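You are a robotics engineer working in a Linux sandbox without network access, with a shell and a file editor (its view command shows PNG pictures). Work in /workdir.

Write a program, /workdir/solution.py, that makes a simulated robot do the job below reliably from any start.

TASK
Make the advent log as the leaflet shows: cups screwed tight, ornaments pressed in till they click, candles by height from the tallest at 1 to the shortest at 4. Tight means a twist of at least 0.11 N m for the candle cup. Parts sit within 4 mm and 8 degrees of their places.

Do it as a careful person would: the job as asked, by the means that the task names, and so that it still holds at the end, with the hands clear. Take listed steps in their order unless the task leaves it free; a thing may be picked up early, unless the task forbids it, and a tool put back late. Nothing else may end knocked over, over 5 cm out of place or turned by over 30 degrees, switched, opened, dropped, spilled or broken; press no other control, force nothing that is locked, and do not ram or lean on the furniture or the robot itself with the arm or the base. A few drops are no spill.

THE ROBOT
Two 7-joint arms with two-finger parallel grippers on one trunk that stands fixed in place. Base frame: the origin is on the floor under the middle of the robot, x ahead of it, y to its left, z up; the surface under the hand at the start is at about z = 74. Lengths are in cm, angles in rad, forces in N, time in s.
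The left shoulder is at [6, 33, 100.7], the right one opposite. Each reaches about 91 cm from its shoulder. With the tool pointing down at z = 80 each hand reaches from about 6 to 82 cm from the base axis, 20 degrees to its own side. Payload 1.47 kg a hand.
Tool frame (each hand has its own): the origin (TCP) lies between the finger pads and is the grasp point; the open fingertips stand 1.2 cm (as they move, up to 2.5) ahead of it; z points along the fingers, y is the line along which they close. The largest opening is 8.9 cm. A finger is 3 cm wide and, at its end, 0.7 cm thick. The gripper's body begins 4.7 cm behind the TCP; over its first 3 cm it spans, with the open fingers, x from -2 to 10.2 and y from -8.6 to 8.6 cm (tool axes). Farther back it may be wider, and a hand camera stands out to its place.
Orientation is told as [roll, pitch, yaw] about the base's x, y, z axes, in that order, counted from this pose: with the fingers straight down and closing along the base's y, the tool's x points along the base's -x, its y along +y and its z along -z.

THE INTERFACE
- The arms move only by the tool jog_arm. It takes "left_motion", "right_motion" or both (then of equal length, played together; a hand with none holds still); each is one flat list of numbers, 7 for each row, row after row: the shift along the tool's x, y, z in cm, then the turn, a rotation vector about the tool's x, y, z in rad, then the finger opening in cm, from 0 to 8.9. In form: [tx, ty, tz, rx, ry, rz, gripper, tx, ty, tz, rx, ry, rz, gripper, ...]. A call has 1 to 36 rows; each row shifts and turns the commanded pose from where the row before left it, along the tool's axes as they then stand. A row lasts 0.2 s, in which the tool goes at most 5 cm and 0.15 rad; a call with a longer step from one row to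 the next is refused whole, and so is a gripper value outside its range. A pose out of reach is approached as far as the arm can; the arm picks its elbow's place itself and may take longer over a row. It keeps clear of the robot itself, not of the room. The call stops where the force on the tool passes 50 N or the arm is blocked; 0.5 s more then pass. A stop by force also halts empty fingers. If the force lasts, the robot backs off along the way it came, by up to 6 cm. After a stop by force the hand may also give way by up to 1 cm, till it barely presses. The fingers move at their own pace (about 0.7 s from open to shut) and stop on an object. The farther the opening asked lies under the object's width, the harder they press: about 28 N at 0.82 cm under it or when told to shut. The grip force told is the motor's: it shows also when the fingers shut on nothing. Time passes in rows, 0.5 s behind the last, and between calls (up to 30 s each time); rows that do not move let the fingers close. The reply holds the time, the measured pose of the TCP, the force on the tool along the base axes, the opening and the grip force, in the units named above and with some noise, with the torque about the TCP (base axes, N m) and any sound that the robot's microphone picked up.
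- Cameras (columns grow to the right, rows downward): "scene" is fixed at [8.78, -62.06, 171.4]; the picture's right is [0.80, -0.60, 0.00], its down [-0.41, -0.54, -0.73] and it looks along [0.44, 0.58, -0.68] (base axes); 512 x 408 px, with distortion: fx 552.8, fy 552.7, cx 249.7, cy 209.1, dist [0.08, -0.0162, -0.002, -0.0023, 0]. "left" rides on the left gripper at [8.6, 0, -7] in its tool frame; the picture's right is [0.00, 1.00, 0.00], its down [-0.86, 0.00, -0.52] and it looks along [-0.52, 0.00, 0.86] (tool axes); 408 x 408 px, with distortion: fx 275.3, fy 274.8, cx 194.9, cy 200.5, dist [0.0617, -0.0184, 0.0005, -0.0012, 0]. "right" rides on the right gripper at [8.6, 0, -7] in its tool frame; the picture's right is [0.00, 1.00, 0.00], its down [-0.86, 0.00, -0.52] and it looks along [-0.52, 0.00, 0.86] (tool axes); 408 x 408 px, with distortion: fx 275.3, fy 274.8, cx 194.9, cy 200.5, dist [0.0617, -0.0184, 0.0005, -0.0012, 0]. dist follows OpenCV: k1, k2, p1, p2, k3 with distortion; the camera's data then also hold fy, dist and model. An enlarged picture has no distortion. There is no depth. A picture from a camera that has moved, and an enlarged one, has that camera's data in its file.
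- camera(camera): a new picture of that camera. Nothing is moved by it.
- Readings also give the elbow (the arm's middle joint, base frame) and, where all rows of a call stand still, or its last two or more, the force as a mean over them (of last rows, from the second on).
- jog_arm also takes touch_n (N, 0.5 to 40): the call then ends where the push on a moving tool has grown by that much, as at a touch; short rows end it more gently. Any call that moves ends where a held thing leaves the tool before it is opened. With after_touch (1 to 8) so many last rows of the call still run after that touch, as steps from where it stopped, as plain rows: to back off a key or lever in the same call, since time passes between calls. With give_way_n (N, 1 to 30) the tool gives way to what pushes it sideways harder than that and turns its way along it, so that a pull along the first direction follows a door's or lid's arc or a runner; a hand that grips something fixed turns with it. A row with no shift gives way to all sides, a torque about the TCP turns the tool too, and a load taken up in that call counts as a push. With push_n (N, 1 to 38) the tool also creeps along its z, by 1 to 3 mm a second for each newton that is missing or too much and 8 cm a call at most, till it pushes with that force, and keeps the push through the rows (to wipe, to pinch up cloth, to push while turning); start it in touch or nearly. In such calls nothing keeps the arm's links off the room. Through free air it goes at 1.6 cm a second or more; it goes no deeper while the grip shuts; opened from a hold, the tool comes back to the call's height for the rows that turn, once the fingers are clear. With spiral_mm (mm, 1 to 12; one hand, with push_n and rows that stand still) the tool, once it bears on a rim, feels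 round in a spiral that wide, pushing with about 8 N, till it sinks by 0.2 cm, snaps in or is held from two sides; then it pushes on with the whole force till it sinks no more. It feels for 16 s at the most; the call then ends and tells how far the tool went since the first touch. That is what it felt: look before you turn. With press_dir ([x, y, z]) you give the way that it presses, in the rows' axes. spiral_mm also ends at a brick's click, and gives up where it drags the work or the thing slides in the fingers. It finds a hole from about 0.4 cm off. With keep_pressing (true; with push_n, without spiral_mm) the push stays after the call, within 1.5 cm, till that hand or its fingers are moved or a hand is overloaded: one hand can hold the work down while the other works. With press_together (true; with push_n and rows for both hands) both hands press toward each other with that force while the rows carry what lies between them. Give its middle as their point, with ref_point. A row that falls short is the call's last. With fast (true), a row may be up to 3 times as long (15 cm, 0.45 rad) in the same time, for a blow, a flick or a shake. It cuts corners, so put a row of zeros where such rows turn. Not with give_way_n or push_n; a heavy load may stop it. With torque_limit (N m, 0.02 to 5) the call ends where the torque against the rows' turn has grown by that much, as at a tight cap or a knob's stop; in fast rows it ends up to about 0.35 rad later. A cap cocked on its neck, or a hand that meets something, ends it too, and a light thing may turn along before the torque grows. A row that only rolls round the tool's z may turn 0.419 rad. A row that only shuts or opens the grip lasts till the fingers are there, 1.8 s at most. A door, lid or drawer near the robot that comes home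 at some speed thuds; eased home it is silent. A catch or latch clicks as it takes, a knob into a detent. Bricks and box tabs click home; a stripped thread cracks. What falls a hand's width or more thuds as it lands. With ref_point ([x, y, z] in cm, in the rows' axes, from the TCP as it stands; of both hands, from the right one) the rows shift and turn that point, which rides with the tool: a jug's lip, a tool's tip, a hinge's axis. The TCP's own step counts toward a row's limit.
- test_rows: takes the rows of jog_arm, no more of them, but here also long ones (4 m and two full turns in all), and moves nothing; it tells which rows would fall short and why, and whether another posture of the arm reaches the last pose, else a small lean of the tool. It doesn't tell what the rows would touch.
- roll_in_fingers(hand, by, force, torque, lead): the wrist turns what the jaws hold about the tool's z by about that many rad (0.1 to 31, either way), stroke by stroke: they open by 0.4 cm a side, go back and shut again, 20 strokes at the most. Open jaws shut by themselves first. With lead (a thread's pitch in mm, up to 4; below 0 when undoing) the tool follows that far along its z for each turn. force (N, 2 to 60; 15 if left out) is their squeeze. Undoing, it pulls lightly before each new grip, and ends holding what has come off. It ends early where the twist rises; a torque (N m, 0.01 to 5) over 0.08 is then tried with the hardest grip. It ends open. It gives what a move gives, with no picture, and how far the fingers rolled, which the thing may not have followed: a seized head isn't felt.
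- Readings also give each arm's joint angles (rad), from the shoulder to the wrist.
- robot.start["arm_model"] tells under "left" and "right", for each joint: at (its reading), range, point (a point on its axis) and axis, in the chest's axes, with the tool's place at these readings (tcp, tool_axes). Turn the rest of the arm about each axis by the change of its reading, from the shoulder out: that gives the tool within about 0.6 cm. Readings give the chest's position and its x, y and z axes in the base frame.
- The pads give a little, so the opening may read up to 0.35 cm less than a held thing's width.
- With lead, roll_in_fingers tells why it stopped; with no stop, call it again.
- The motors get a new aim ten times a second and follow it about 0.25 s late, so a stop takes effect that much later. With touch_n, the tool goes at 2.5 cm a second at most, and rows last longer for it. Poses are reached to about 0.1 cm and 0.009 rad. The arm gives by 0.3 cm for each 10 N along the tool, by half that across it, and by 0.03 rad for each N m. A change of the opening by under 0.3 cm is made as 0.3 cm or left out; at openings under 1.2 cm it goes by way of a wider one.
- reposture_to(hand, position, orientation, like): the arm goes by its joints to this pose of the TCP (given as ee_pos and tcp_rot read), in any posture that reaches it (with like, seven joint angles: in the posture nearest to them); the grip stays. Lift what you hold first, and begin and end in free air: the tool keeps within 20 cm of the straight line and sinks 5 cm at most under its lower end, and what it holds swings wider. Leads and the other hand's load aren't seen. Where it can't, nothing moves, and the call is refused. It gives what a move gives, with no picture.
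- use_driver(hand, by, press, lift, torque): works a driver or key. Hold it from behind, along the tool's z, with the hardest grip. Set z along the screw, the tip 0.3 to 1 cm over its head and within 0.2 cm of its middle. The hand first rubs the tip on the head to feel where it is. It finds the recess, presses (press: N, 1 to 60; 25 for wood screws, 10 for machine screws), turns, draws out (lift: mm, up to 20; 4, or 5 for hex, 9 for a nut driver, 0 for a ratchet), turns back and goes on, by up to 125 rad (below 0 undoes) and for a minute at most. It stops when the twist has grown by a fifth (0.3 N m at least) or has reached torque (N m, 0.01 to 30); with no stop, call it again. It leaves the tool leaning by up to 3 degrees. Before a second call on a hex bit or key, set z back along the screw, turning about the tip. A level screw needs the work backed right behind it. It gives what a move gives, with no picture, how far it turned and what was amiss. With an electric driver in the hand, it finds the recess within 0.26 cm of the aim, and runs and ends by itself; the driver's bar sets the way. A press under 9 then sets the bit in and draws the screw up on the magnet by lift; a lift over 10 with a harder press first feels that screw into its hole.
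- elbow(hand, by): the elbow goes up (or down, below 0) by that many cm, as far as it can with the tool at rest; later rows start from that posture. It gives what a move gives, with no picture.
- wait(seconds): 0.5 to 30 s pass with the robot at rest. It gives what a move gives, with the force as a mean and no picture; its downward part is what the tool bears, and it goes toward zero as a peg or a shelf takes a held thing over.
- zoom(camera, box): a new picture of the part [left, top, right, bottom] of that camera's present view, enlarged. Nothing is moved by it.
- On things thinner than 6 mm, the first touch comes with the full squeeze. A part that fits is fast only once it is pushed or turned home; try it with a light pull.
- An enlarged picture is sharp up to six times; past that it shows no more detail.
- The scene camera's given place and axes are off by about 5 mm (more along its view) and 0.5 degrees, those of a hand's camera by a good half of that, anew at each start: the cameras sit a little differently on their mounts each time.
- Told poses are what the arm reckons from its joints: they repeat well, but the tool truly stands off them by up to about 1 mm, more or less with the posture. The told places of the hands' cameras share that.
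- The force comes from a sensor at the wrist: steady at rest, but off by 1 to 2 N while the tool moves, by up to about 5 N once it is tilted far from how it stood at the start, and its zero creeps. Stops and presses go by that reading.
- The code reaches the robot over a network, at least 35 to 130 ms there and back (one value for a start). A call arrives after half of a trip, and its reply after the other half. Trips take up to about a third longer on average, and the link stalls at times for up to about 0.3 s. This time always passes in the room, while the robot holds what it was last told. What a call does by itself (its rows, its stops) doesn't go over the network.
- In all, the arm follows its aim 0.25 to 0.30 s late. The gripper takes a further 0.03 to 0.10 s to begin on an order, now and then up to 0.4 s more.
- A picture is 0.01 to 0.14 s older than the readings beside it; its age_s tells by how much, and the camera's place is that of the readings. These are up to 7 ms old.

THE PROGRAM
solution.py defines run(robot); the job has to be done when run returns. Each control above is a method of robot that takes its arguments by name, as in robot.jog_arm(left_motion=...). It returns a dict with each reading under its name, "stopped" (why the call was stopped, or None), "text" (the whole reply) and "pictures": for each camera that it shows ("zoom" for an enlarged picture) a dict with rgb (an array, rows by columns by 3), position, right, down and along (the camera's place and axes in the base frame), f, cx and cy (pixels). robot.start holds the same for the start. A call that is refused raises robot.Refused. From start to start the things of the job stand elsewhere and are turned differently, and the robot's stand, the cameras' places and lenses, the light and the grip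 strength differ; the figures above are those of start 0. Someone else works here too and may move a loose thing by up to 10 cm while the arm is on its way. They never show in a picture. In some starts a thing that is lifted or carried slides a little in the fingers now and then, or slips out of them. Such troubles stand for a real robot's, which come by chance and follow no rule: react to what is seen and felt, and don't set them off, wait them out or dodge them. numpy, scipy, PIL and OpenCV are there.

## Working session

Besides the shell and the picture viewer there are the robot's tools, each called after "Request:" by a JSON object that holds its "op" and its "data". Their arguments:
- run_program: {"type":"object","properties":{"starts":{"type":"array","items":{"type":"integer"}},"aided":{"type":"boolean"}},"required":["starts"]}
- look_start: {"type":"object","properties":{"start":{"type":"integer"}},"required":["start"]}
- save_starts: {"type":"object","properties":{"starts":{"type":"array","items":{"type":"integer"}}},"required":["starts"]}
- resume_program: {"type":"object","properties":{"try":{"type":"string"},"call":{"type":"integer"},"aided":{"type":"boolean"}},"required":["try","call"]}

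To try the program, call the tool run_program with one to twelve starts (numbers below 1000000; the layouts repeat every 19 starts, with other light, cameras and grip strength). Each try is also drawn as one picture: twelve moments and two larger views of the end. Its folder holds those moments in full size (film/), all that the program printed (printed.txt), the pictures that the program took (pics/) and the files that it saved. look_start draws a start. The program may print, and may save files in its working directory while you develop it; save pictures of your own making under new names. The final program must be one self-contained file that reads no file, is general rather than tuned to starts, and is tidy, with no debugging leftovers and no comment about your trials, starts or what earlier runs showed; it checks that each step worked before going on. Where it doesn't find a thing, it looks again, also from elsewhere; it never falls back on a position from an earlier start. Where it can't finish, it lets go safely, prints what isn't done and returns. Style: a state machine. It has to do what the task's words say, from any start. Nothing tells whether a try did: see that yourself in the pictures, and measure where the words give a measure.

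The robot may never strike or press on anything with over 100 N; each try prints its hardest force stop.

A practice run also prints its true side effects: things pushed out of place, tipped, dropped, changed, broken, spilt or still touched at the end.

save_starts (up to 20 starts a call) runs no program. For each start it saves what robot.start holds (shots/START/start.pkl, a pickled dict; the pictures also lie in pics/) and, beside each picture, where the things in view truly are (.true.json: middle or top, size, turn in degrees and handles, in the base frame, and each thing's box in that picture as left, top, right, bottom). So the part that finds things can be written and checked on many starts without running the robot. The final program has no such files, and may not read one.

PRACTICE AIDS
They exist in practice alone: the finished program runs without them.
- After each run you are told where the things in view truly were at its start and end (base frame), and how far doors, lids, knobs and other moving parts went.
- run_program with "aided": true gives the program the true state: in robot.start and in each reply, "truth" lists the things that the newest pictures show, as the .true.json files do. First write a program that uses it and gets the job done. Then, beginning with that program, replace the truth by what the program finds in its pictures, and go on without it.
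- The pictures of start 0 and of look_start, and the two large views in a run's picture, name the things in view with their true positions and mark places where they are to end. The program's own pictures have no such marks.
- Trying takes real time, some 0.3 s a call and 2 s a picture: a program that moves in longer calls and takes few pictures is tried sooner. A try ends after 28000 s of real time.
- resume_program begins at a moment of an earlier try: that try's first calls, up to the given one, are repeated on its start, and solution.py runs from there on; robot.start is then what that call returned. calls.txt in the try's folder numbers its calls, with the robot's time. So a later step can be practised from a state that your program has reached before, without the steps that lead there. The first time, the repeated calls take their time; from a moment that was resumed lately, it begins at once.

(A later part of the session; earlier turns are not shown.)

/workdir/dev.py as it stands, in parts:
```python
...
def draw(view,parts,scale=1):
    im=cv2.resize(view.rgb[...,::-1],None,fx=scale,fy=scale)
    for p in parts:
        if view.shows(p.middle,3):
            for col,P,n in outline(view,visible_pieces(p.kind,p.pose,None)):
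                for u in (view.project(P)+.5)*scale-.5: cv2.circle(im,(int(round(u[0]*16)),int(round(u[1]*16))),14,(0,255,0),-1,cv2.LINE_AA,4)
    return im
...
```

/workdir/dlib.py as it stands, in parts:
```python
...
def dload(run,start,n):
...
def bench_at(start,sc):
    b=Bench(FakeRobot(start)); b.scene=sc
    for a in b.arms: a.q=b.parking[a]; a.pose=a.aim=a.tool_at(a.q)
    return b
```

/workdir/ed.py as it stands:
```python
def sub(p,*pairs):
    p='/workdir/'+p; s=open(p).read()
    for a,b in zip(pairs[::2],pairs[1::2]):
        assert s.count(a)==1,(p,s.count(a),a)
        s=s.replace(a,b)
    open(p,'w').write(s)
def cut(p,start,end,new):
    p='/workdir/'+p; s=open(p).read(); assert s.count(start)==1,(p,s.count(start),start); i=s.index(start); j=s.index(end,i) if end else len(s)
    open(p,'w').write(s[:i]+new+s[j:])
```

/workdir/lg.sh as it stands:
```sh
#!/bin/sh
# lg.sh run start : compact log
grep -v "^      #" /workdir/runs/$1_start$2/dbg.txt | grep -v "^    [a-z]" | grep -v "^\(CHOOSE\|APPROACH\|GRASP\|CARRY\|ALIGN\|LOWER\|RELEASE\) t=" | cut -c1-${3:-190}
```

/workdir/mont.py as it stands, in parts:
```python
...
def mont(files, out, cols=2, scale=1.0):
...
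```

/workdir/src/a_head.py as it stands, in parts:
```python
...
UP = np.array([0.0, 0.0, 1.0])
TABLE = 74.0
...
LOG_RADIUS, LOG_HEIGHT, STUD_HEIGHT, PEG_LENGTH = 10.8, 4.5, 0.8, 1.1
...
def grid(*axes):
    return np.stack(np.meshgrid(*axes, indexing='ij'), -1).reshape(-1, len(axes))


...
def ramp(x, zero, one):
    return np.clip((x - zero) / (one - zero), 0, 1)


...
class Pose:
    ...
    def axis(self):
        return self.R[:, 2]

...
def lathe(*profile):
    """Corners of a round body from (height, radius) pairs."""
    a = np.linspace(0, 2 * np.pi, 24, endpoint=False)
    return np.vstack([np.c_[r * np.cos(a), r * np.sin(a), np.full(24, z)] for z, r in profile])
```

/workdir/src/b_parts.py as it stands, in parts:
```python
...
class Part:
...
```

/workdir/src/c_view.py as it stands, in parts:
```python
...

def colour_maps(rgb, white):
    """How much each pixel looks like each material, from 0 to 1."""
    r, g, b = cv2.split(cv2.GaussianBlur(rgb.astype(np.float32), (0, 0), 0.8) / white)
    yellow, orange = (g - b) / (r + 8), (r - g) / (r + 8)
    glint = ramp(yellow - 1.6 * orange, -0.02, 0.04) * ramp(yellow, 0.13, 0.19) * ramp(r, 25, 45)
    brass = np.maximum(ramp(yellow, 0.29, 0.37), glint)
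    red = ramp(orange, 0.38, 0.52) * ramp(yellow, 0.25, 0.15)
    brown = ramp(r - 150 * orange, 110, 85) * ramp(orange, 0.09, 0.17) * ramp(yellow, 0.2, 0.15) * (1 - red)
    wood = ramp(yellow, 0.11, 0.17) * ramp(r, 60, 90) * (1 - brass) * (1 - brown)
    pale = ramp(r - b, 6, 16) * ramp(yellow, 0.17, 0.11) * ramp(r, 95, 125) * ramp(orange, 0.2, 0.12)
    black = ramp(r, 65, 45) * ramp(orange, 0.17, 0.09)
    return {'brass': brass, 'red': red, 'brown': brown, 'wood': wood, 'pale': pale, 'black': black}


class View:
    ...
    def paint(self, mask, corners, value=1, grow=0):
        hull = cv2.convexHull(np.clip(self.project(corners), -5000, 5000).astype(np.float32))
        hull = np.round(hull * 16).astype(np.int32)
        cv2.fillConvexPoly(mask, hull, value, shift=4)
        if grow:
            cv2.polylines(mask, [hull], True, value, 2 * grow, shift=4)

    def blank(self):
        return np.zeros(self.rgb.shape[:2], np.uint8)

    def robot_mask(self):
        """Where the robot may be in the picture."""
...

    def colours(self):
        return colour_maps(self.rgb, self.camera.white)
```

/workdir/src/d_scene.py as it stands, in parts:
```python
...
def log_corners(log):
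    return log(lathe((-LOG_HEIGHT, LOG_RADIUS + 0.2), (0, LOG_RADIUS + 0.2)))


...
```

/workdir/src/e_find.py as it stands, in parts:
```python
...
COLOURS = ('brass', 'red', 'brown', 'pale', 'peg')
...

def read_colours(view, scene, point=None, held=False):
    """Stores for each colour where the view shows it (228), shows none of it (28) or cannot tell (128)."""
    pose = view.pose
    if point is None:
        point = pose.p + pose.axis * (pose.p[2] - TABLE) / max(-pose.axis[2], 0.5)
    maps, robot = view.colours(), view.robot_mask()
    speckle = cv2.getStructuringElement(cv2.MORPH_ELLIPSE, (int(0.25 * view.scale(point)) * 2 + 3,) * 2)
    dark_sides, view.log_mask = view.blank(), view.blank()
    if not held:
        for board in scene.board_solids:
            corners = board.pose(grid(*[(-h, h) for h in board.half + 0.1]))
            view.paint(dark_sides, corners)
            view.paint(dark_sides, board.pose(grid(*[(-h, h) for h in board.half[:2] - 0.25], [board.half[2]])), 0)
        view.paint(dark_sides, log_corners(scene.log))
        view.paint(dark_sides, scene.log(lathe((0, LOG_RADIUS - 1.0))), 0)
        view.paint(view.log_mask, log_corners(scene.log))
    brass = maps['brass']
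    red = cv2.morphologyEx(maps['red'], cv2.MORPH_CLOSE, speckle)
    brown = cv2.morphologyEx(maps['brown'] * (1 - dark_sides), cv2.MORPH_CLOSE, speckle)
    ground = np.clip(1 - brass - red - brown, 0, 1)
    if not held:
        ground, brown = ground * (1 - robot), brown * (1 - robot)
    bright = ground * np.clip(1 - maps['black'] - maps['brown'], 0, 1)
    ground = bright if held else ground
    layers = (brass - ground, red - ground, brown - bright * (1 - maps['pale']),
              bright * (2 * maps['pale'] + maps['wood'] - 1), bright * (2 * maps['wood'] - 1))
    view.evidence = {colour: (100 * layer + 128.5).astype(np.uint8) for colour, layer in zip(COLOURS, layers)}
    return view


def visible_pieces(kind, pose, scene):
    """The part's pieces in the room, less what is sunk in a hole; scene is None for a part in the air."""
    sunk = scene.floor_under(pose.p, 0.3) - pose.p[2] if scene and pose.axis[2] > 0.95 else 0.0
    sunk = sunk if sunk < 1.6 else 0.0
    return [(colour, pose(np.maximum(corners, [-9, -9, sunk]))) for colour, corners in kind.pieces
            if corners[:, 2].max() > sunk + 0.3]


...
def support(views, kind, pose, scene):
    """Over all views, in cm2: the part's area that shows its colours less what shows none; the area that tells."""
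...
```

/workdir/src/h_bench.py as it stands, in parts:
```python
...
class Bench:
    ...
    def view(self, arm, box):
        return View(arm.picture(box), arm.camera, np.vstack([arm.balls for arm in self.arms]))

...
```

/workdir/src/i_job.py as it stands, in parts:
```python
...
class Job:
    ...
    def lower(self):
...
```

```bash
cd /workdir && sed -n '/^SCREW t=320/,/^CHOOSE/p' runs/012_start0/dbg.txt | cut -c1-170 | awk 'NR<16 || NR>56' | head -50; for s in 0 4 10 16; do grep -A400 "^SCREW" runs/012_start$s/dbg.txt | grep -B3 "^CHOOSE" | grep -A0 "Tz -0.1\|Tz -0.2" | head -0; done; for s in 0 4 10 16; do grep -A1 "torque_limit': 0.[01][0-9][0-9]\|torque_limit': 0.1\|torque_limit': 0.0[7-9]" runs/012_start$s/dbg.txt | grep -v "limit\|--" | sed 's/.*Tz//' | tr '\n' ' '; echo; done
```

```text
SCREW t=320 cpu=23
      #232 323 rep r  [35.4, -22.57, 105.37] [ -0. -24.  45.] F [0.1, 0.0, -0.2] Tz 0.0 w 4.44  
      #233 324 jog l  [35.4, 22.53, 105.38] [  0. -24. -45.] F [-0.2, -0.7, -0.3] Tz 0.05 w 3.96  
      #234 328 rep l  [70.3, 1.01, 86.36] [  -0.   10. -125.] F [-0.2, -0.5, -0.2] Tz 0.0 w 3.96  
  confirm d16 cup moved [-0.06 -0.01 -0.  ] c [70.86  1.99 80.2 ] err [-0.04 -0.01 -0.  ] tilt 0.0 true 0 [8.17 8.65]
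      #236 330 jog l {'touch_n': 6} [70.51, 1.7, 82.44] [  -0.   10. -125.] F [-0.1, -0.5, -0.1] Tz 0.02 w 3.96  
      #237 331 jog l  [70.51, 1.67, 82.46] [  -0.   10. -125.] F [-0.1, -0.6, -0.2] Tz 0.02 w 3.96  
      #238 332 jog l  [70.59, 1.6, 82.48] [   0.   10. -125.] F [2.4, -2.0, -0.2] Tz 0.01 w 2.88  
      #239 339 jog l {'torque_limit': 0.06} [70.86, 2.4, 82.42] [-0. 10. 74.] F [5.2, -3.4, 0.0] Tz 0.07 w 2.88  
      #240 340 jog l  [70.87, 2.39, 82.42] [-0. 10. 74.] F [-0.3, -0.3, -0.1] Tz 0.01 w 3.96  
      #241 345 jog l  [70.41, 1.69, 82.52] [   0.   10. -125.] F [0.0, -0.2, -0.2] Tz 0.02 w 3.96  
      #242 346 jog l  [70.38, 1.66, 82.48] [   0.   10. -125.] F [-0.2, -0.3, -0.3] Tz 0.02 w 3.96  
      #243 347 jog l  [70.48, 1.6, 82.53] [   0.   10. -125.] F [2.1, -1.9, -0.4] Tz 0.02 w 2.84  
      #244 353 jog l {'torque_limit': 0.06} [70.75, 2.33, 82.48] [-0. 10. 74.] F [2.1, -2.4, -0.1] Tz 0.04 w 2.84  
      #245 354 jog l  [70.7, 2.44, 82.48] [-0. 10. 74.] F [-0.3, 0.2, -0.2] Tz 0.01 w 4.05  
      #287 445 jog l  [70.41, 1.62, 82.39] [   0.   10. -126.] F [-0.1, -0.4, -0.2] Tz 0.01 w 4.0  
      #288 446 jog l  [70.4, 1.71, 82.4] [   0.   10. -126.] F [-3.7, 1.2, 0.9] Tz 0.0 w 2.88  
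      #289 451 jog l {'torque_limit': 0.145} [70.34, 1.82, 82.39] [   0.   10. -172.] F [4.3, -4.0, -0.2] Tz 0.03 w 2.88  
      #290 452 jog l  [70.34, 1.82, 82.39] [   0.   10. -172.] F [4.2, -4.0, -0.3] Tz 0.03 w 2.88  
      #291 454 jog l  [70.34, 1.81, 82.38] [   0.   10. -172.] F [-0.4, -0.4, -0.3] Tz 0.02 w 3.96  
      #292 455 jog l  [70.37, 1.6, 82.41] [  -0.   10. -126.] F [-0.1, -0.4, -0.4] Tz 0.01 w 3.96  
      #293 456 jog l  [70.41, 1.68, 82.38] [  -0.   10. -126.] F [-0.4, -0.3, -0.2] Tz 0.01 w 3.96  
      #294 457 jog l  [70.4, 1.69, 82.4] [  -0.   10. -126.] F [-1.6, 0.3, 0.2] Tz 0.01 w 2.93  
      #295 462 jog l {'torque_limit': 0.155} [70.32, 1.8, 82.38] [   0.   10. -172.] F [4.0, -3.7, -0.4] Tz 0.03 w 2.93  
      #296 463 jog l  [70.32, 1.8, 82.38] [   0.   10. -172.] F [4.2, -3.9, -0.3] Tz 0.03 w 2.93  
      #297 464 jog l  [70.32, 1.79, 82.38] [   0.   10. -172.] F [-0.4, -0.5, -0.4] Tz 0.02 w 4.0  
      #298 466 jog l  [70.43, 1.72, 82.42] [   0.   10. -126.] F [-0.4, 0.0, -0.4] Tz 0.0 w 4.0  
      #299 467 jog l  [70.41, 1.68, 82.39] [   0.   10. -126.] F [-0.2, -0.2, -0.2] Tz 0.01 w 4.0  
      #300 468 jog l  [70.41, 1.69, 82.41] [   0.   10. -126.] F [-0.7, 0.1, 0.1] Tz 0.0 w 2.88  
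      #301 473 jog l {'torque_limit': 0.145} [70.31, 1.8, 82.38] [   0.   10. -172.] F [4.2, -3.7, -0.2] Tz 0.03 w 2.88  
      #302 474 jog l  [70.31, 1.8, 82.38] [   0.   10. -172.] F [4.4, -4.0, -0.3] Tz 0.02 w 2.88  
      #303 476 jog l  [70.31, 1.8, 82.37] [   0.   10. -172.] F [-0.4, -0.3, -0.3] Tz 0.01 w 3.96  
      #304 478 jog l  [70.3, 1.68, 82.4] [   0.   10. -126.] F [-0.3, -0.4, -0.2] Tz 0.0 w 3.96  
      #305 479 jog l  [70.28, 1.68, 82.37] [  -0.   10. -126.] F [-0.2, -0.3, -0.4] Tz 0.01 w 3.96  
      #306 480 jog l  [70.32, 1.65, 82.39] [   0.   10. -126.] F [1.5, -1.4, -0.4] Tz -0.01 w 2.93  
      #307 484 jog l {'torque_limit': 0.135} [70.24, 1.8, 82.38] [   0.   10. -172.] F [4.6, -4.7, -0.5] Tz 0.03 w 2.93  
      #308 486 jog l  [70.24, 1.8, 82.38] [   0.   10. -172.] F [4.6, -4.6, -0.5] Tz 0.03 w 2.93  
      #309 487 jog l  [70.24, 1.8, 82.37] [   0.   10. -172.] F [-0.4, -0.4, -0.4] Tz 0.02 w 3.96  
      #310 489 jog l  [70.29, 1.69, 82.48] [   0.   10. -126.] F [-0.4, -0.3, -0.3] Tz 0.0 w 4.0  
      #311 490 jog l  [70.24, 1.69, 82.38] [   0.   10. -126.] F [-0.4, -0.3, -0.4] Tz 0.0 w 3.96  
      #312 491 jog l  [70.32, 1.64, 82.43] [   0.   10. -126.] F [1.8, -1.8, -0.4] Tz -0.01 w 2.88  
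      #313 497 jog l {'torque_limit': 0.145} [70.09, 1.77, 82.42] [   0.   10. -165.] F [-0.5, -0.9, 0.1] Tz -0.15 w 2.84 stopped in row 18 (left): TORQUE 
      #314 498 jog l  [70.1, 1.77, 82.42] [   0.   10. -165.] F [-0.6, -0.6, -0.3] Tz -0.15 w 2.84  
      #315 499 jog l  [70.1, 1.77, 82.42] [   0.   10. -164.] F [-0.6, -0.4, -0.5] Tz 0.02 w 4.05  
      #316 500 jog l  [70.1, 1.77, 82.42] [   0.   10. -164.] F [-0.6, -0.4, -0.5] Tz 0.02 w 4.05  
      #317 501 jog l  [69.41, 1.63, 86.35] [   0.   10. -164.] F [-0.6, -0.3, -0.4] Tz 0.0 w 4.05  
CHOOSE t=501 cpu=24
 -0.08 w 2.84    -0.16 w 2.84    -0.16 w 2.84    0.03 w 2.93    0.05 w 2.84    0.03 w 2.93    0.03 w 2.84    0.03 w 2.93    0.03 w 2.88    0.03 w 2.93    0.02 w 2.88    0.03 w 2.93    -0.15 w 2.84    -0.18 w 2.8   
 -0.1 w 2.91    -0.08 w 2.89    -0.17 w 2.83    -0.08 w 2.83    -0.08 w 2.89    -0.13 w 2.91    -0.14 w 2.91    -0.11 w 2.83    -0.16 w 2.91    -0.1 w 2.91    -0.17 w 2.91   
 -0.12 w 2.85    -0.17 w 2.91    -0.14 w 2.85    -0.05 w 2.91    -0.09 w 2.85    -0.14 w 2.85    0.02 w 2.88    0.05 w 2.91    0.0 w 2.88    0.03 w 2.91    0.04 w 2.88    0.03 w 2.91    0.03 w 2.88    0.03 w 2.88    0.03 w 2.88    0.02 w 2.88    0.03 w 2.91    0.05 w 2.88    -0.13 w 2.91   
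 -0.06 w 2.91    -0.12 w 2.91    -0.04 w 2.91    -0.11 w 2.83    -0.06 w 2.83    -0.02 w 2.88    -0.14 w 2.83    -0.11 w 2.83    -0.15 w 2.88    -0.15 w 2.91    -0.2 w 2.91   
```

```bash
cd /workdir
cat t8.py; cp -r src v/src_012
python3 - <<'E'
from ed import *
sub('src/c_view.py','def colour_maps(rgb, white):','def colour_maps(rgb, white, blur):','(0, 0), 0.8) / white)','(0, 0), blur) / white)',
"""    brown = ramp(r - 150 * orange, 110, 85) * ramp(orange, 0.09, 0.17) * ramp(yellow, 0.2, 0.15) * (1 - red)
""","""    brown = ramp(r - 150 * orange, 110, 85) * ramp(orange, 0.1, 0.18) * ramp(orange - yellow, 0.015, 0.06) * (1 - red)
""","""    def colours(self):
        return colour_maps(self.rgb, self.camera.white)""","""    def colours(self, blur=0.8):
        return colour_maps(self.rgb, self.camera.white, blur)""")
cut('src/e_find.py','def read_colours','def visible_pieces','''def read_colours(view, scene, point=None, held=False):
    """Stores for each colour where the view shows it (228), shows none of it (28) or cannot tell (128)."""
    def closed(image, cm):
        size = int(cm * scale / 2) * 2 + 3
        return cv2.morphologyEx(image, cv2.MORPH_CLOSE, cv2.getStructuringElement(cv2.MORPH_ELLIPSE, (size, size)))

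    pose = view.pose
    if point is None:
        point = pose.p + pose.axis * (pose.p[2] - TABLE) / max(-pose.axis[2], 0.5)
    scale = view.scale(point)
    maps, robot = view.colours(max(0.8, 0.035 * scale)), view.robot_mask()
    dark_sides, log_face, view.log_mask = view.blank(), view.blank(), view.blank()
    for board in scene.board_solids:
        view.paint(dark_sides, board.pose(grid(*[(-h, h) for h in board.half + 0.1])))
        view.paint(dark_sides, board.pose(grid(*[(-h, h) for h in board.half[:2] - 0.25], [board.half[2]])), 0)
    view.paint(view.log_mask, log_corners(scene.log))
    view.paint(log_face, scene.log(lathe((0, LOG_RADIUS - 0.9))))
    dark_sides = (dark_sides | view.log_mask) > log_face
    brass, red, brown = maps['brass'], closed(maps['red'], 0.5), closed(maps['brown'] * ~dark_sides, 0.5)
    ground = np.clip(1 - brass - red - brown, 0, 1)
    if not held:
        ground, brown = ground * (1 - robot), brown * (1 - robot)
    bright = ground * np.clip(1 - maps['black'] - np.where(dark_sides, closed(maps['brown'], 0.5), maps['brown']), 0, 1)
    ground = bright if held else ground
    light = cv2.GaussianBlur(view.rgb[..., 0].astype(np.float32), (0, 0), 1.0)
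    peg = np.where(log_face, ramp(light / (closed(light, 0.9) + 1), 0.85, 0.7), maps['wood'])
    layers = (brass - ground, red - ground, brown - bright * (1 - maps['pale']),
              bright * (2 * maps['pale'] + maps['wood'] - 1), bright * (2 * peg - 1))
    view.evidence = {colour: (100 * layer + 128.5).astype(np.uint8) for colour, layer in zip(COLOURS, layers)}
    return view


''')
E
cat > t20.py <<'E'
from dlib import *
tiles=[]
for a in [(12,16,22,0),(12,10,41,0),(12,10,32,0),(12,10,32,1),(12,10,33,1),(12,4,25,1),(12,4,22,1),(12,0,25,1)]:
    k,poses,V,sc,T=dload(*a[:3]); v=V[a[3]]; held=len(V)>1
    read_colours(v,sc,poses[0](UP*k.body),held)
    tiles+=[draw(v,[Part(k,poses[0])]),cv2.cvtColor(v.evidence['brown'],8),cv2.cvtColor(v.evidence['peg'],8)]
    print(support([v],k,poses[0],None if held else sc))
mont(tiles,'v/m.png',6,.6)
E
python3 t20.py
```

```text
from dev import *
import dev
dev.DEBUG=len(sys.argv)==2
for i in map(int,sys.argv[1:]):
    W,cams,T,sc=setup(i); t0=time.time()
    P=find_parts([w for w in W if w.tag[0]=='tile' or w.tag==('wide',2)],sc,KIT)
    print(i,len(P),'%.1f s'%(time.time()-t0))
    for p in P:
        d,a,t=compare(p,T)
        if dev.DEBUG or abs(d).max()>.25 or abs(a)>5: print('   ',p.kind.name,t['centre'],t['tilt'],d,round(a))
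    sc.parts=P; pickle.dump([(p.kind.name,p.pose.p,p.pose.R) for p in P],open('v/parts%d.pkl'%i,'wb'))
[2.841 4.217]
[5.821 6.798]
[7.214 8.135]
[-0.069  0.15 ]
[5.049 5.873]
[-0.391  0.409]
[6.795 8.474]
[3.182 5.071]
```

View /workdir/v/m.png

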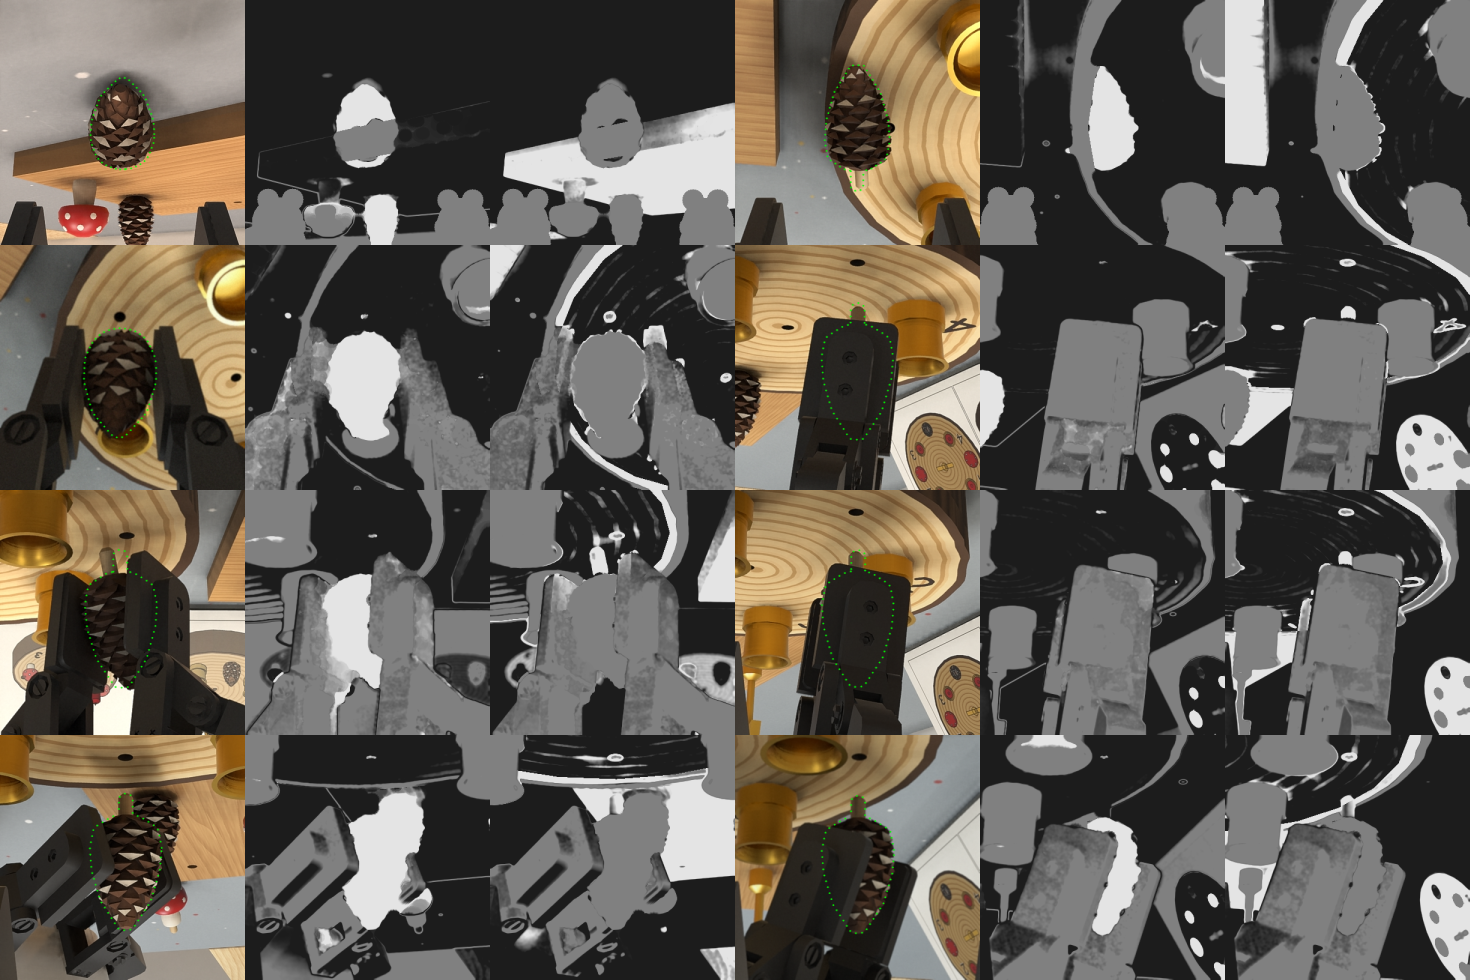

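```bash
cd /workdir; ls; wc -l src/*.py; cat build.sh
```

```text
__pycache__
build.sh
dbg.py
dev.py
devlib.py
dlib.py
ds.py
ed.py
exp.py
kin.py
lg.sh
mont.py
pics
runs
shots
solution.py
src
start0
t1.py
t10.py
t11.py
t12.py
t13.py
t14.py
t15.py
t16.py
t17.py
t18.py
t19.py
t2.py
t20.py
t21.py
t22.py
t23.py
t3.py
t4.py
t5.py
t6.py
t7.py
t8.py
t9.py
v
x1.py
  138 src/a_head.py
   86 src/b_parts.py
  102 src/c_view.py
  272 src/d_scene.py
  303 src/e_find.py
  209 src/f_arm.py
  435 src/g_plan.py
  142 src/h_bench.py
  309 src/i_job.py
 1996 total
#!/bin/sh
cd /workdir; cat src/*.py > solution.py
[ "$1" = dev ] && cat dbg.py $2 >> solution.py
python3 -m py_compile solution.py && wc -l solution.py
```

```bash
cd /workdir; cat src/a_head.py src/b_parts.py src/c_view.py
```

```text
"""Builds the advent log that the leaflet shows, with two arms and their hand cameras.

The job is a state machine (class Job, at the end). Lengths are in cm, angles in rad, forces in N.
"""
import functools
import itertools
import math
from dataclasses import dataclass, field

import cv2
import numpy as np
from scipy.ndimage import uniform_filter
from scipy.optimize import least_squares
from scipy.sparse.csgraph import dijkstra
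from scipy.spatial.distance import cdist
from scipy.spatial.transform import Rotation

cv2.setNumThreads(1)

HANDS = ('left', 'right')
SIDE = {'left': 1, 'right': -1}
UP = np.array([0.0, 0.0, 1.0])

TABLE = 74.0
WORK_AREA = np.array([[28.0, -56.0], [90.0, 56.0]])
BOARD_SIZE = np.array([18.0, 20.0, 1.6])
SHEET_WIDTH, SHEET_LENGTH, SHEET_LEAN, STAND_DEPTH = 42.0, 29.7, math.radians(27), 19.3

# The log's own frame lies in its top face; x points to the hole between the numbers 1 and 2.
LOG_RADIUS, LOG_HEIGHT, STUD_HEIGHT, PEG_LENGTH = 10.8, 4.5, 0.8, 1.1
LOG_TOP = TABLE + LOG_HEIGHT
CUP_FLOOR, CUP_RIM, THREAD_LENGTH, THREAD_LEAD = 1.2, 2.8, 0.3, 0.1
STUDS = [(4.7, 4.7), (4.7, -4.7), (-4.7, -4.7), (-4.7, 4.7)]
HOLES = {'cone': [(7.78, 0.0), (-7.78, 0.0)], 'toadstool': [(0.0, 7.78), (0.0, -7.78)], 'star': [(0.0, 0.0)]}
DIGITS = [
    [(3.16, 7.49), (5.05, 7.49), (4.59, 7.93)],
    [(4.59, -7.02), (4.97, -7.2), (5.08, -7.59), (4.95, -7.95), (4.53, -8.06), (4.17, -7.88), (3.16, -7.02),
     (3.16, -8.16)],
    [(-4.77, -7.02), (-5.03, -7.38), (-5.03, -7.8), (-4.74, -8.11), (-4.35, -8.11), (-4.09, -7.9), (-4.02, -7.54),
     (-3.91, -7.9), (-3.6, -8.06), (-3.29, -7.88), (-3.16, -7.46), (-3.34, -7.1)],
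    [(-5.05, 7.25), (-3.19, 7.25), (-4.51, 8.19), (-4.51, 6.87)],
]


# ---------------------------------------------------------------- geometry

def unit(v):
    return v / np.maximum(np.linalg.norm(v, axis=-1, keepdims=True), 1e-9)


def turn(rotvec):
    return Rotation.from_rotvec(rotvec).as_matrix()


def rotvec_of(matrix):
    return Rotation.from_matrix(matrix).as_rotvec()


def angle_between(a, b):
    return np.arccos(np.clip(np.sum(a * b, axis=-1), -1, 1))


def leaning(tilt, heading, spin=0.0):
    """Axes whose z leans by tilt from the vertical toward heading."""
    return Rotation.from_euler('ZYZ', [heading, tilt, spin]).as_matrix()


def grid(*axes):
    return np.stack(np.meshgrid(*axes, indexing='ij'), -1).reshape(-1, len(axes))


def span(half, step):
    return np.arange(-round(half / step), round(half / step) + 1) * step


def ramp(x, zero, one):
    return np.clip((x - zero) / (one - zero), 0, 1)


@dataclass
class Pose:
    p: np.ndarray
    R: np.ndarray

    def __matmul__(self, other):
        return Pose(self.p + self.R @ other.p, self.R @ other.R)

    def __call__(self, points):
        return np.asarray(points, float) @ self.R.T + self.p

    @property
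    def axis(self):
        return self.R[:, 2]

    def inverse(self):
        return Pose(-self.R.T @ self.p, self.R.T)

    def shifted(self, by):
        return Pose(self.p + by, self.R)

    def turned(self, rotvec, about):
        R = turn(rotvec)
        return Pose(about + R @ (self.p - about), R @ self.R)


def flat(x, y, z, yaw=0.0):
    return Pose(np.array([x, y, z], float), turn(UP * yaw))


def yaw_of(pose):
    return math.atan2(pose.R[1, 0], pose.R[0, 0])


@dataclass
class Solid:
    """A box (three half sizes) or a cylinder along z (radius, half length)."""
    pose: Pose
    half: tuple

    def distance(self, points):
        local = (points - self.pose.p) @ self.pose.R
        if len(self.half) == 2:
            local = np.stack([np.hypot(local[..., 0], local[..., 1]), local[..., 2]], -1)
        out = np.abs(local) - self.half
        return np.linalg.norm(np.maximum(out, 0), axis=-1) + np.minimum(out.max(-1), 0)

    def moved(self, pose):
        return Solid(pose @ self.pose, self.half)


def rod(z0, z1, radius):
    return Solid(flat(0, 0, (z0 + z1) / 2), (radius, (z1 - z0) / 2))


def lathe(*profile):
    """Corners of a round body from (height, radius) pairs."""
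    a = np.linspace(0, 2 * np.pi, 24, endpoint=False)
    return np.vstack([np.c_[r * np.cos(a), r * np.sin(a), np.full(24, z)] for z, r in profile])


# ---------------------------------------------------------------- the parts

@dataclass(eq=False)
class Kind:
    """A part's shape. Its z runs from its foot to its head."""
    name: str
    colour: str
    pieces: list        # (colour, corners of a convex piece)
    solids: list        # what the hand has to keep clear of
    body: float         # height of the middle of what shows its colour
    lying: float        # tilt at which it rests on its side

    @property
    def family(self):
        return self.name.split()[-1]

    @property
    def corners(self):
        return np.vstack([corners for _, corners in self.pieces])

    @property
    def length(self):
        return self.corners[:, 2].max()


def star_points(middle, outer, inner, thickness):
    for k in range(5):
        a = (k + np.array([0, -0.5, 0, 0.5])) * 2 * np.pi / 5
        r = np.array([0, inner, outer, inner])
        yield 'brass', np.vstack([np.c_[r * np.sin(a), np.full(4, y), middle + r * np.cos(a)]
                                  for y in (-thickness / 2, thickness / 2)])


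def candle(name, height):
    return Kind(name + ' candle', 'red', [('red', lathe((0, 0.98), (height - 0.92, 0.98), (height - 0.5, 0.3)))],
                [rod(0, height - 0.2, 1.0)], height / 2, math.pi / 2)


PEG = ('peg', lathe((0, 0.2), (0.12, 0.28), (PEG_LENGTH, 0.28)))
CUP = Kind('cup', 'brass',
           [('brass', lathe((0, 1.33), (0.8, 1.33))), ('brass', lathe((0.8, 1.19), (2.4, 1.2))),
            ('brass', lathe((2.4, 1.2), (2.74, 1.46), (2.8, 1.46)))],
           [rod(0, 2.4, 1.35), rod(2.4, 2.8, 1.5)], 1.4, math.radians(86))
CONE = Kind('cone', 'brown',
            [PEG, ('brown', lathe((1.15, 0.75), (1.6, 1.3), (2.3, 1.41), (3.2, 1.32), (4.4, 0.96), (5.47, 0.28)))],
            [rod(0, 1.1, 0.3), rod(1.1, 4.0, 1.45), rod(4.0, 5.5, 1.0)], 3.0, math.radians(105))
TOADSTOOL = Kind('toadstool', 'red',
                 [PEG, ('pale', lathe((1.1, 0.77), (1.6, 0.8), (3.05, 0.58))),
                  ('red', lathe((3.05, 1.63), (3.4, 1.6), (3.95, 1.37), (4.45, 0.88), (4.7, 0.25)))],
                 [rod(0, 1.1, 0.3), rod(1.1, 3.0, 0.8), rod(3.0, 4.0, 1.65), rod(4.0, 4.7, 1.2)], 3.7,
                 math.radians(99))
STAR = Kind('star', 'brass',
            [PEG, ('brass', lathe((1.1, 0.77), (2.25, 0.77), (2.6, 0.28))), ('brass', lathe((2.6, 0.27), (7.5, 0.27))),
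             *star_points(8.33, 2.56, 1.17, 0.78)],
            [rod(0, 7.5, 0.3), rod(1.1, 2.4, 0.8), Solid(Pose(8.33 * UP, turn([np.pi / 2, 0, 0])), (2.5, 0.4))],
            8.33, math.radians(93))
CANDLES = [candle('tallest', 12.5), candle('tall', 10.0), candle('short', 7.5), candle('shortest', 5.0)]
KIT = [CUP] * 4 + [CONE] * 2 + [TOADSTOOL] * 2 + [STAR] + CANDLES


@dataclass(eq=False)
class Part:
    kind: Kind
    pose: Pose
    views: list = field(default_factory=list)

    @property
    def middle(self):
        return self.pose(UP * self.kind.body)

    @property
    def tilt(self):
        return angle_between(self.pose.axis, UP)

    @property
    def solids(self):
        return [solid.moved(self.pose) for solid in self.kind.solids]

    @property
    def frame(self):
        """Its pose; for a round part, spun so that y is level."""
        if self.kind is STAR:
            return self.pose
        return Pose(self.pose.p, leaning(self.tilt, math.atan2(self.pose.axis[1], self.pose.axis[0])))


# ---------------------------------------------------------------- pictures

@dataclass
class Camera:
    """What is learnt about one camera: its colour cast and how it sits on its mount."""
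    white: np.ndarray = None
    mount: Pose = field(default_factory=lambda: flat(0, 0, 0))

    def balance(self, pictures):
        """Takes the table, the greyest large surface, as white."""
        pixels = np.vstack([rgb[::4, ::4].reshape(-1, 3) for rgb in pictures]).astype(np.float32)
        grey = (np.ptp(pixels, axis=1) < 0.3 * pixels.max(1)) & (pixels.min(1) > 70)
        table = np.median(pixels[grey], 0)
        self.white = table / table.mean()


def colour_maps(rgb, white, blur):
    """How much each pixel looks like each material, from 0 to 1."""
    r, g, b = cv2.split(cv2.GaussianBlur(rgb.astype(np.float32), (0, 0), blur) / white)
    yellow, orange = (g - b) / (r + 8), (r - g) / (r + 8)
    glint = ramp(yellow - 1.6 * orange, -0.02, 0.04) * ramp(yellow, 0.13, 0.19) * ramp(r, 25, 45)
    brass = np.maximum(ramp(yellow, 0.29, 0.37), glint)
    red = ramp(orange, 0.38, 0.52) * ramp(yellow, 0.25, 0.15)
    brown = ramp(r - 150 * orange, 110, 85) * ramp(orange, 0.1, 0.18) * ramp(orange - yellow, 0.015, 0.06) * (1 - red)
    wood = ramp(yellow, 0.11, 0.17) * ramp(r, 60, 90) * (1 - brass) * (1 - brown)
    pale = ramp(r - b, 6, 16) * ramp(yellow, 0.17, 0.11) * ramp(r, 95, 125) * ramp(orange, 0.2, 0.12)
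    black = ramp(r, 65, 45) * ramp(orange, 0.17, 0.09)
    return {'brass': brass, 'red': red, 'brown': brown, 'wood': wood, 'pale': pale, 'black': black}


class View:
    """An undistorted picture, with the place it was taken from."""

    def __init__(self, picture, camera, robot_balls):
        u, _, vt = np.linalg.svd(np.array([picture['right'], picture['down'], picture['along']]).T)
        self.told = Pose(np.array(picture['position'], float), u @ vt)
        self.camera = camera
        self.rgb = np.ascontiguousarray(picture['rgb'])
        self.size = np.array(self.rgb.shape[1::-1])
        self.f, self.centre = picture['f'], np.array([picture['cx'], picture['cy']])
        self.robot_balls = robot_balls
        self.evidence = {}

    @property
    def pose(self):
        return self.told @ self.camera.mount

    def project(self, points, pose=None):
        pose = pose or self.pose
        local = (points - pose.p) @ pose.R
        return local[..., :2] / np.maximum(local[..., 2:], 0.5) * self.f + self.centre

    def scale(self, point):
        """Pixels for each cm at that point."""
        pose = self.pose
        return self.f / max((point - pose.p) @ pose.axis, 0.5)

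    def shows(self, point, margin=0.0):
        uv, rim = self.project(point), margin * self.scale(point)
        return (point - self.pose.p) @ self.pose.axis > 3 and np.all((uv > -rim) & (uv < self.size + rim))

    def sample(self, image, uv, outside):
        """The image at a table of pixels."""
        return cv2.remap(image, np.clip(uv, -9, 9999).astype(np.float32), None, cv2.INTER_LINEAR, borderValue=outside)

    def on_plane(self, image, plane, half, step):
        """The image as it lies in the x-y plane of a pose, rows along y and columns along x."""
        pose = self.pose
        half = np.round(np.broadcast_to(half, 2) / step).astype(int)
        corner = plane([-half[0] * step, -half[1] * step, 0])
        lens = np.array([[self.f, 0, self.centre[0]], [0, self.f, self.centre[1]], [0, 0, 1]])
        matrix = lens @ pose.R.T @ np.c_[plane.R[:, :2] * step, corner - pose.p]
        out = cv2.warpPerspective(image, matrix, tuple(2 * half + 1), flags=cv2.INTER_LINEAR | cv2.WARP_INVERSE_MAP)
        x, y = np.arange(2 * half[0] + 1), np.arange(2 * half[1] + 1)[:, None]
        out[matrix[2, 0] * x + matrix[2, 1] * y + matrix[2, 2] < 1] = 0
        return out

    def paint(self, mask, corners, value=1, grow=0):
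        hull = cv2.convexHull(np.clip(self.project(corners), -5000, 5000).astype(np.float32))
        hull = np.round(hull * 16).astype(np.int32)
        cv2.fillConvexPoly(mask, hull, value, shift=4)
        if grow:
            cv2.polylines(mask, [hull], True, value, 2 * grow, shift=4)

    def blank(self):
        return np.zeros(self.rgb.shape[:2], np.uint8)

    def robot_mask(self):
        """Where the robot may be in the picture."""
        mask, pose = self.blank(), self.pose
        for ball in self.robot_balls:
            if (ball[:3] - pose.p) @ pose.axis > ball[3] + 1:
                centre = self.project(ball[:3], pose)
                radius = (ball[3] + 0.3) * self.scale(ball[:3]) / (unit(ball[:3] - pose.p) @ pose.axis)
                if np.abs(centre).max() < 20000:
                    cv2.circle(mask, (int(centre[0]), int(centre[1])), int(radius), 1, -1)
        return mask

    def colours(self, blur=0.8):
        return colour_maps(self.rgb, self.camera.white, blur)
```

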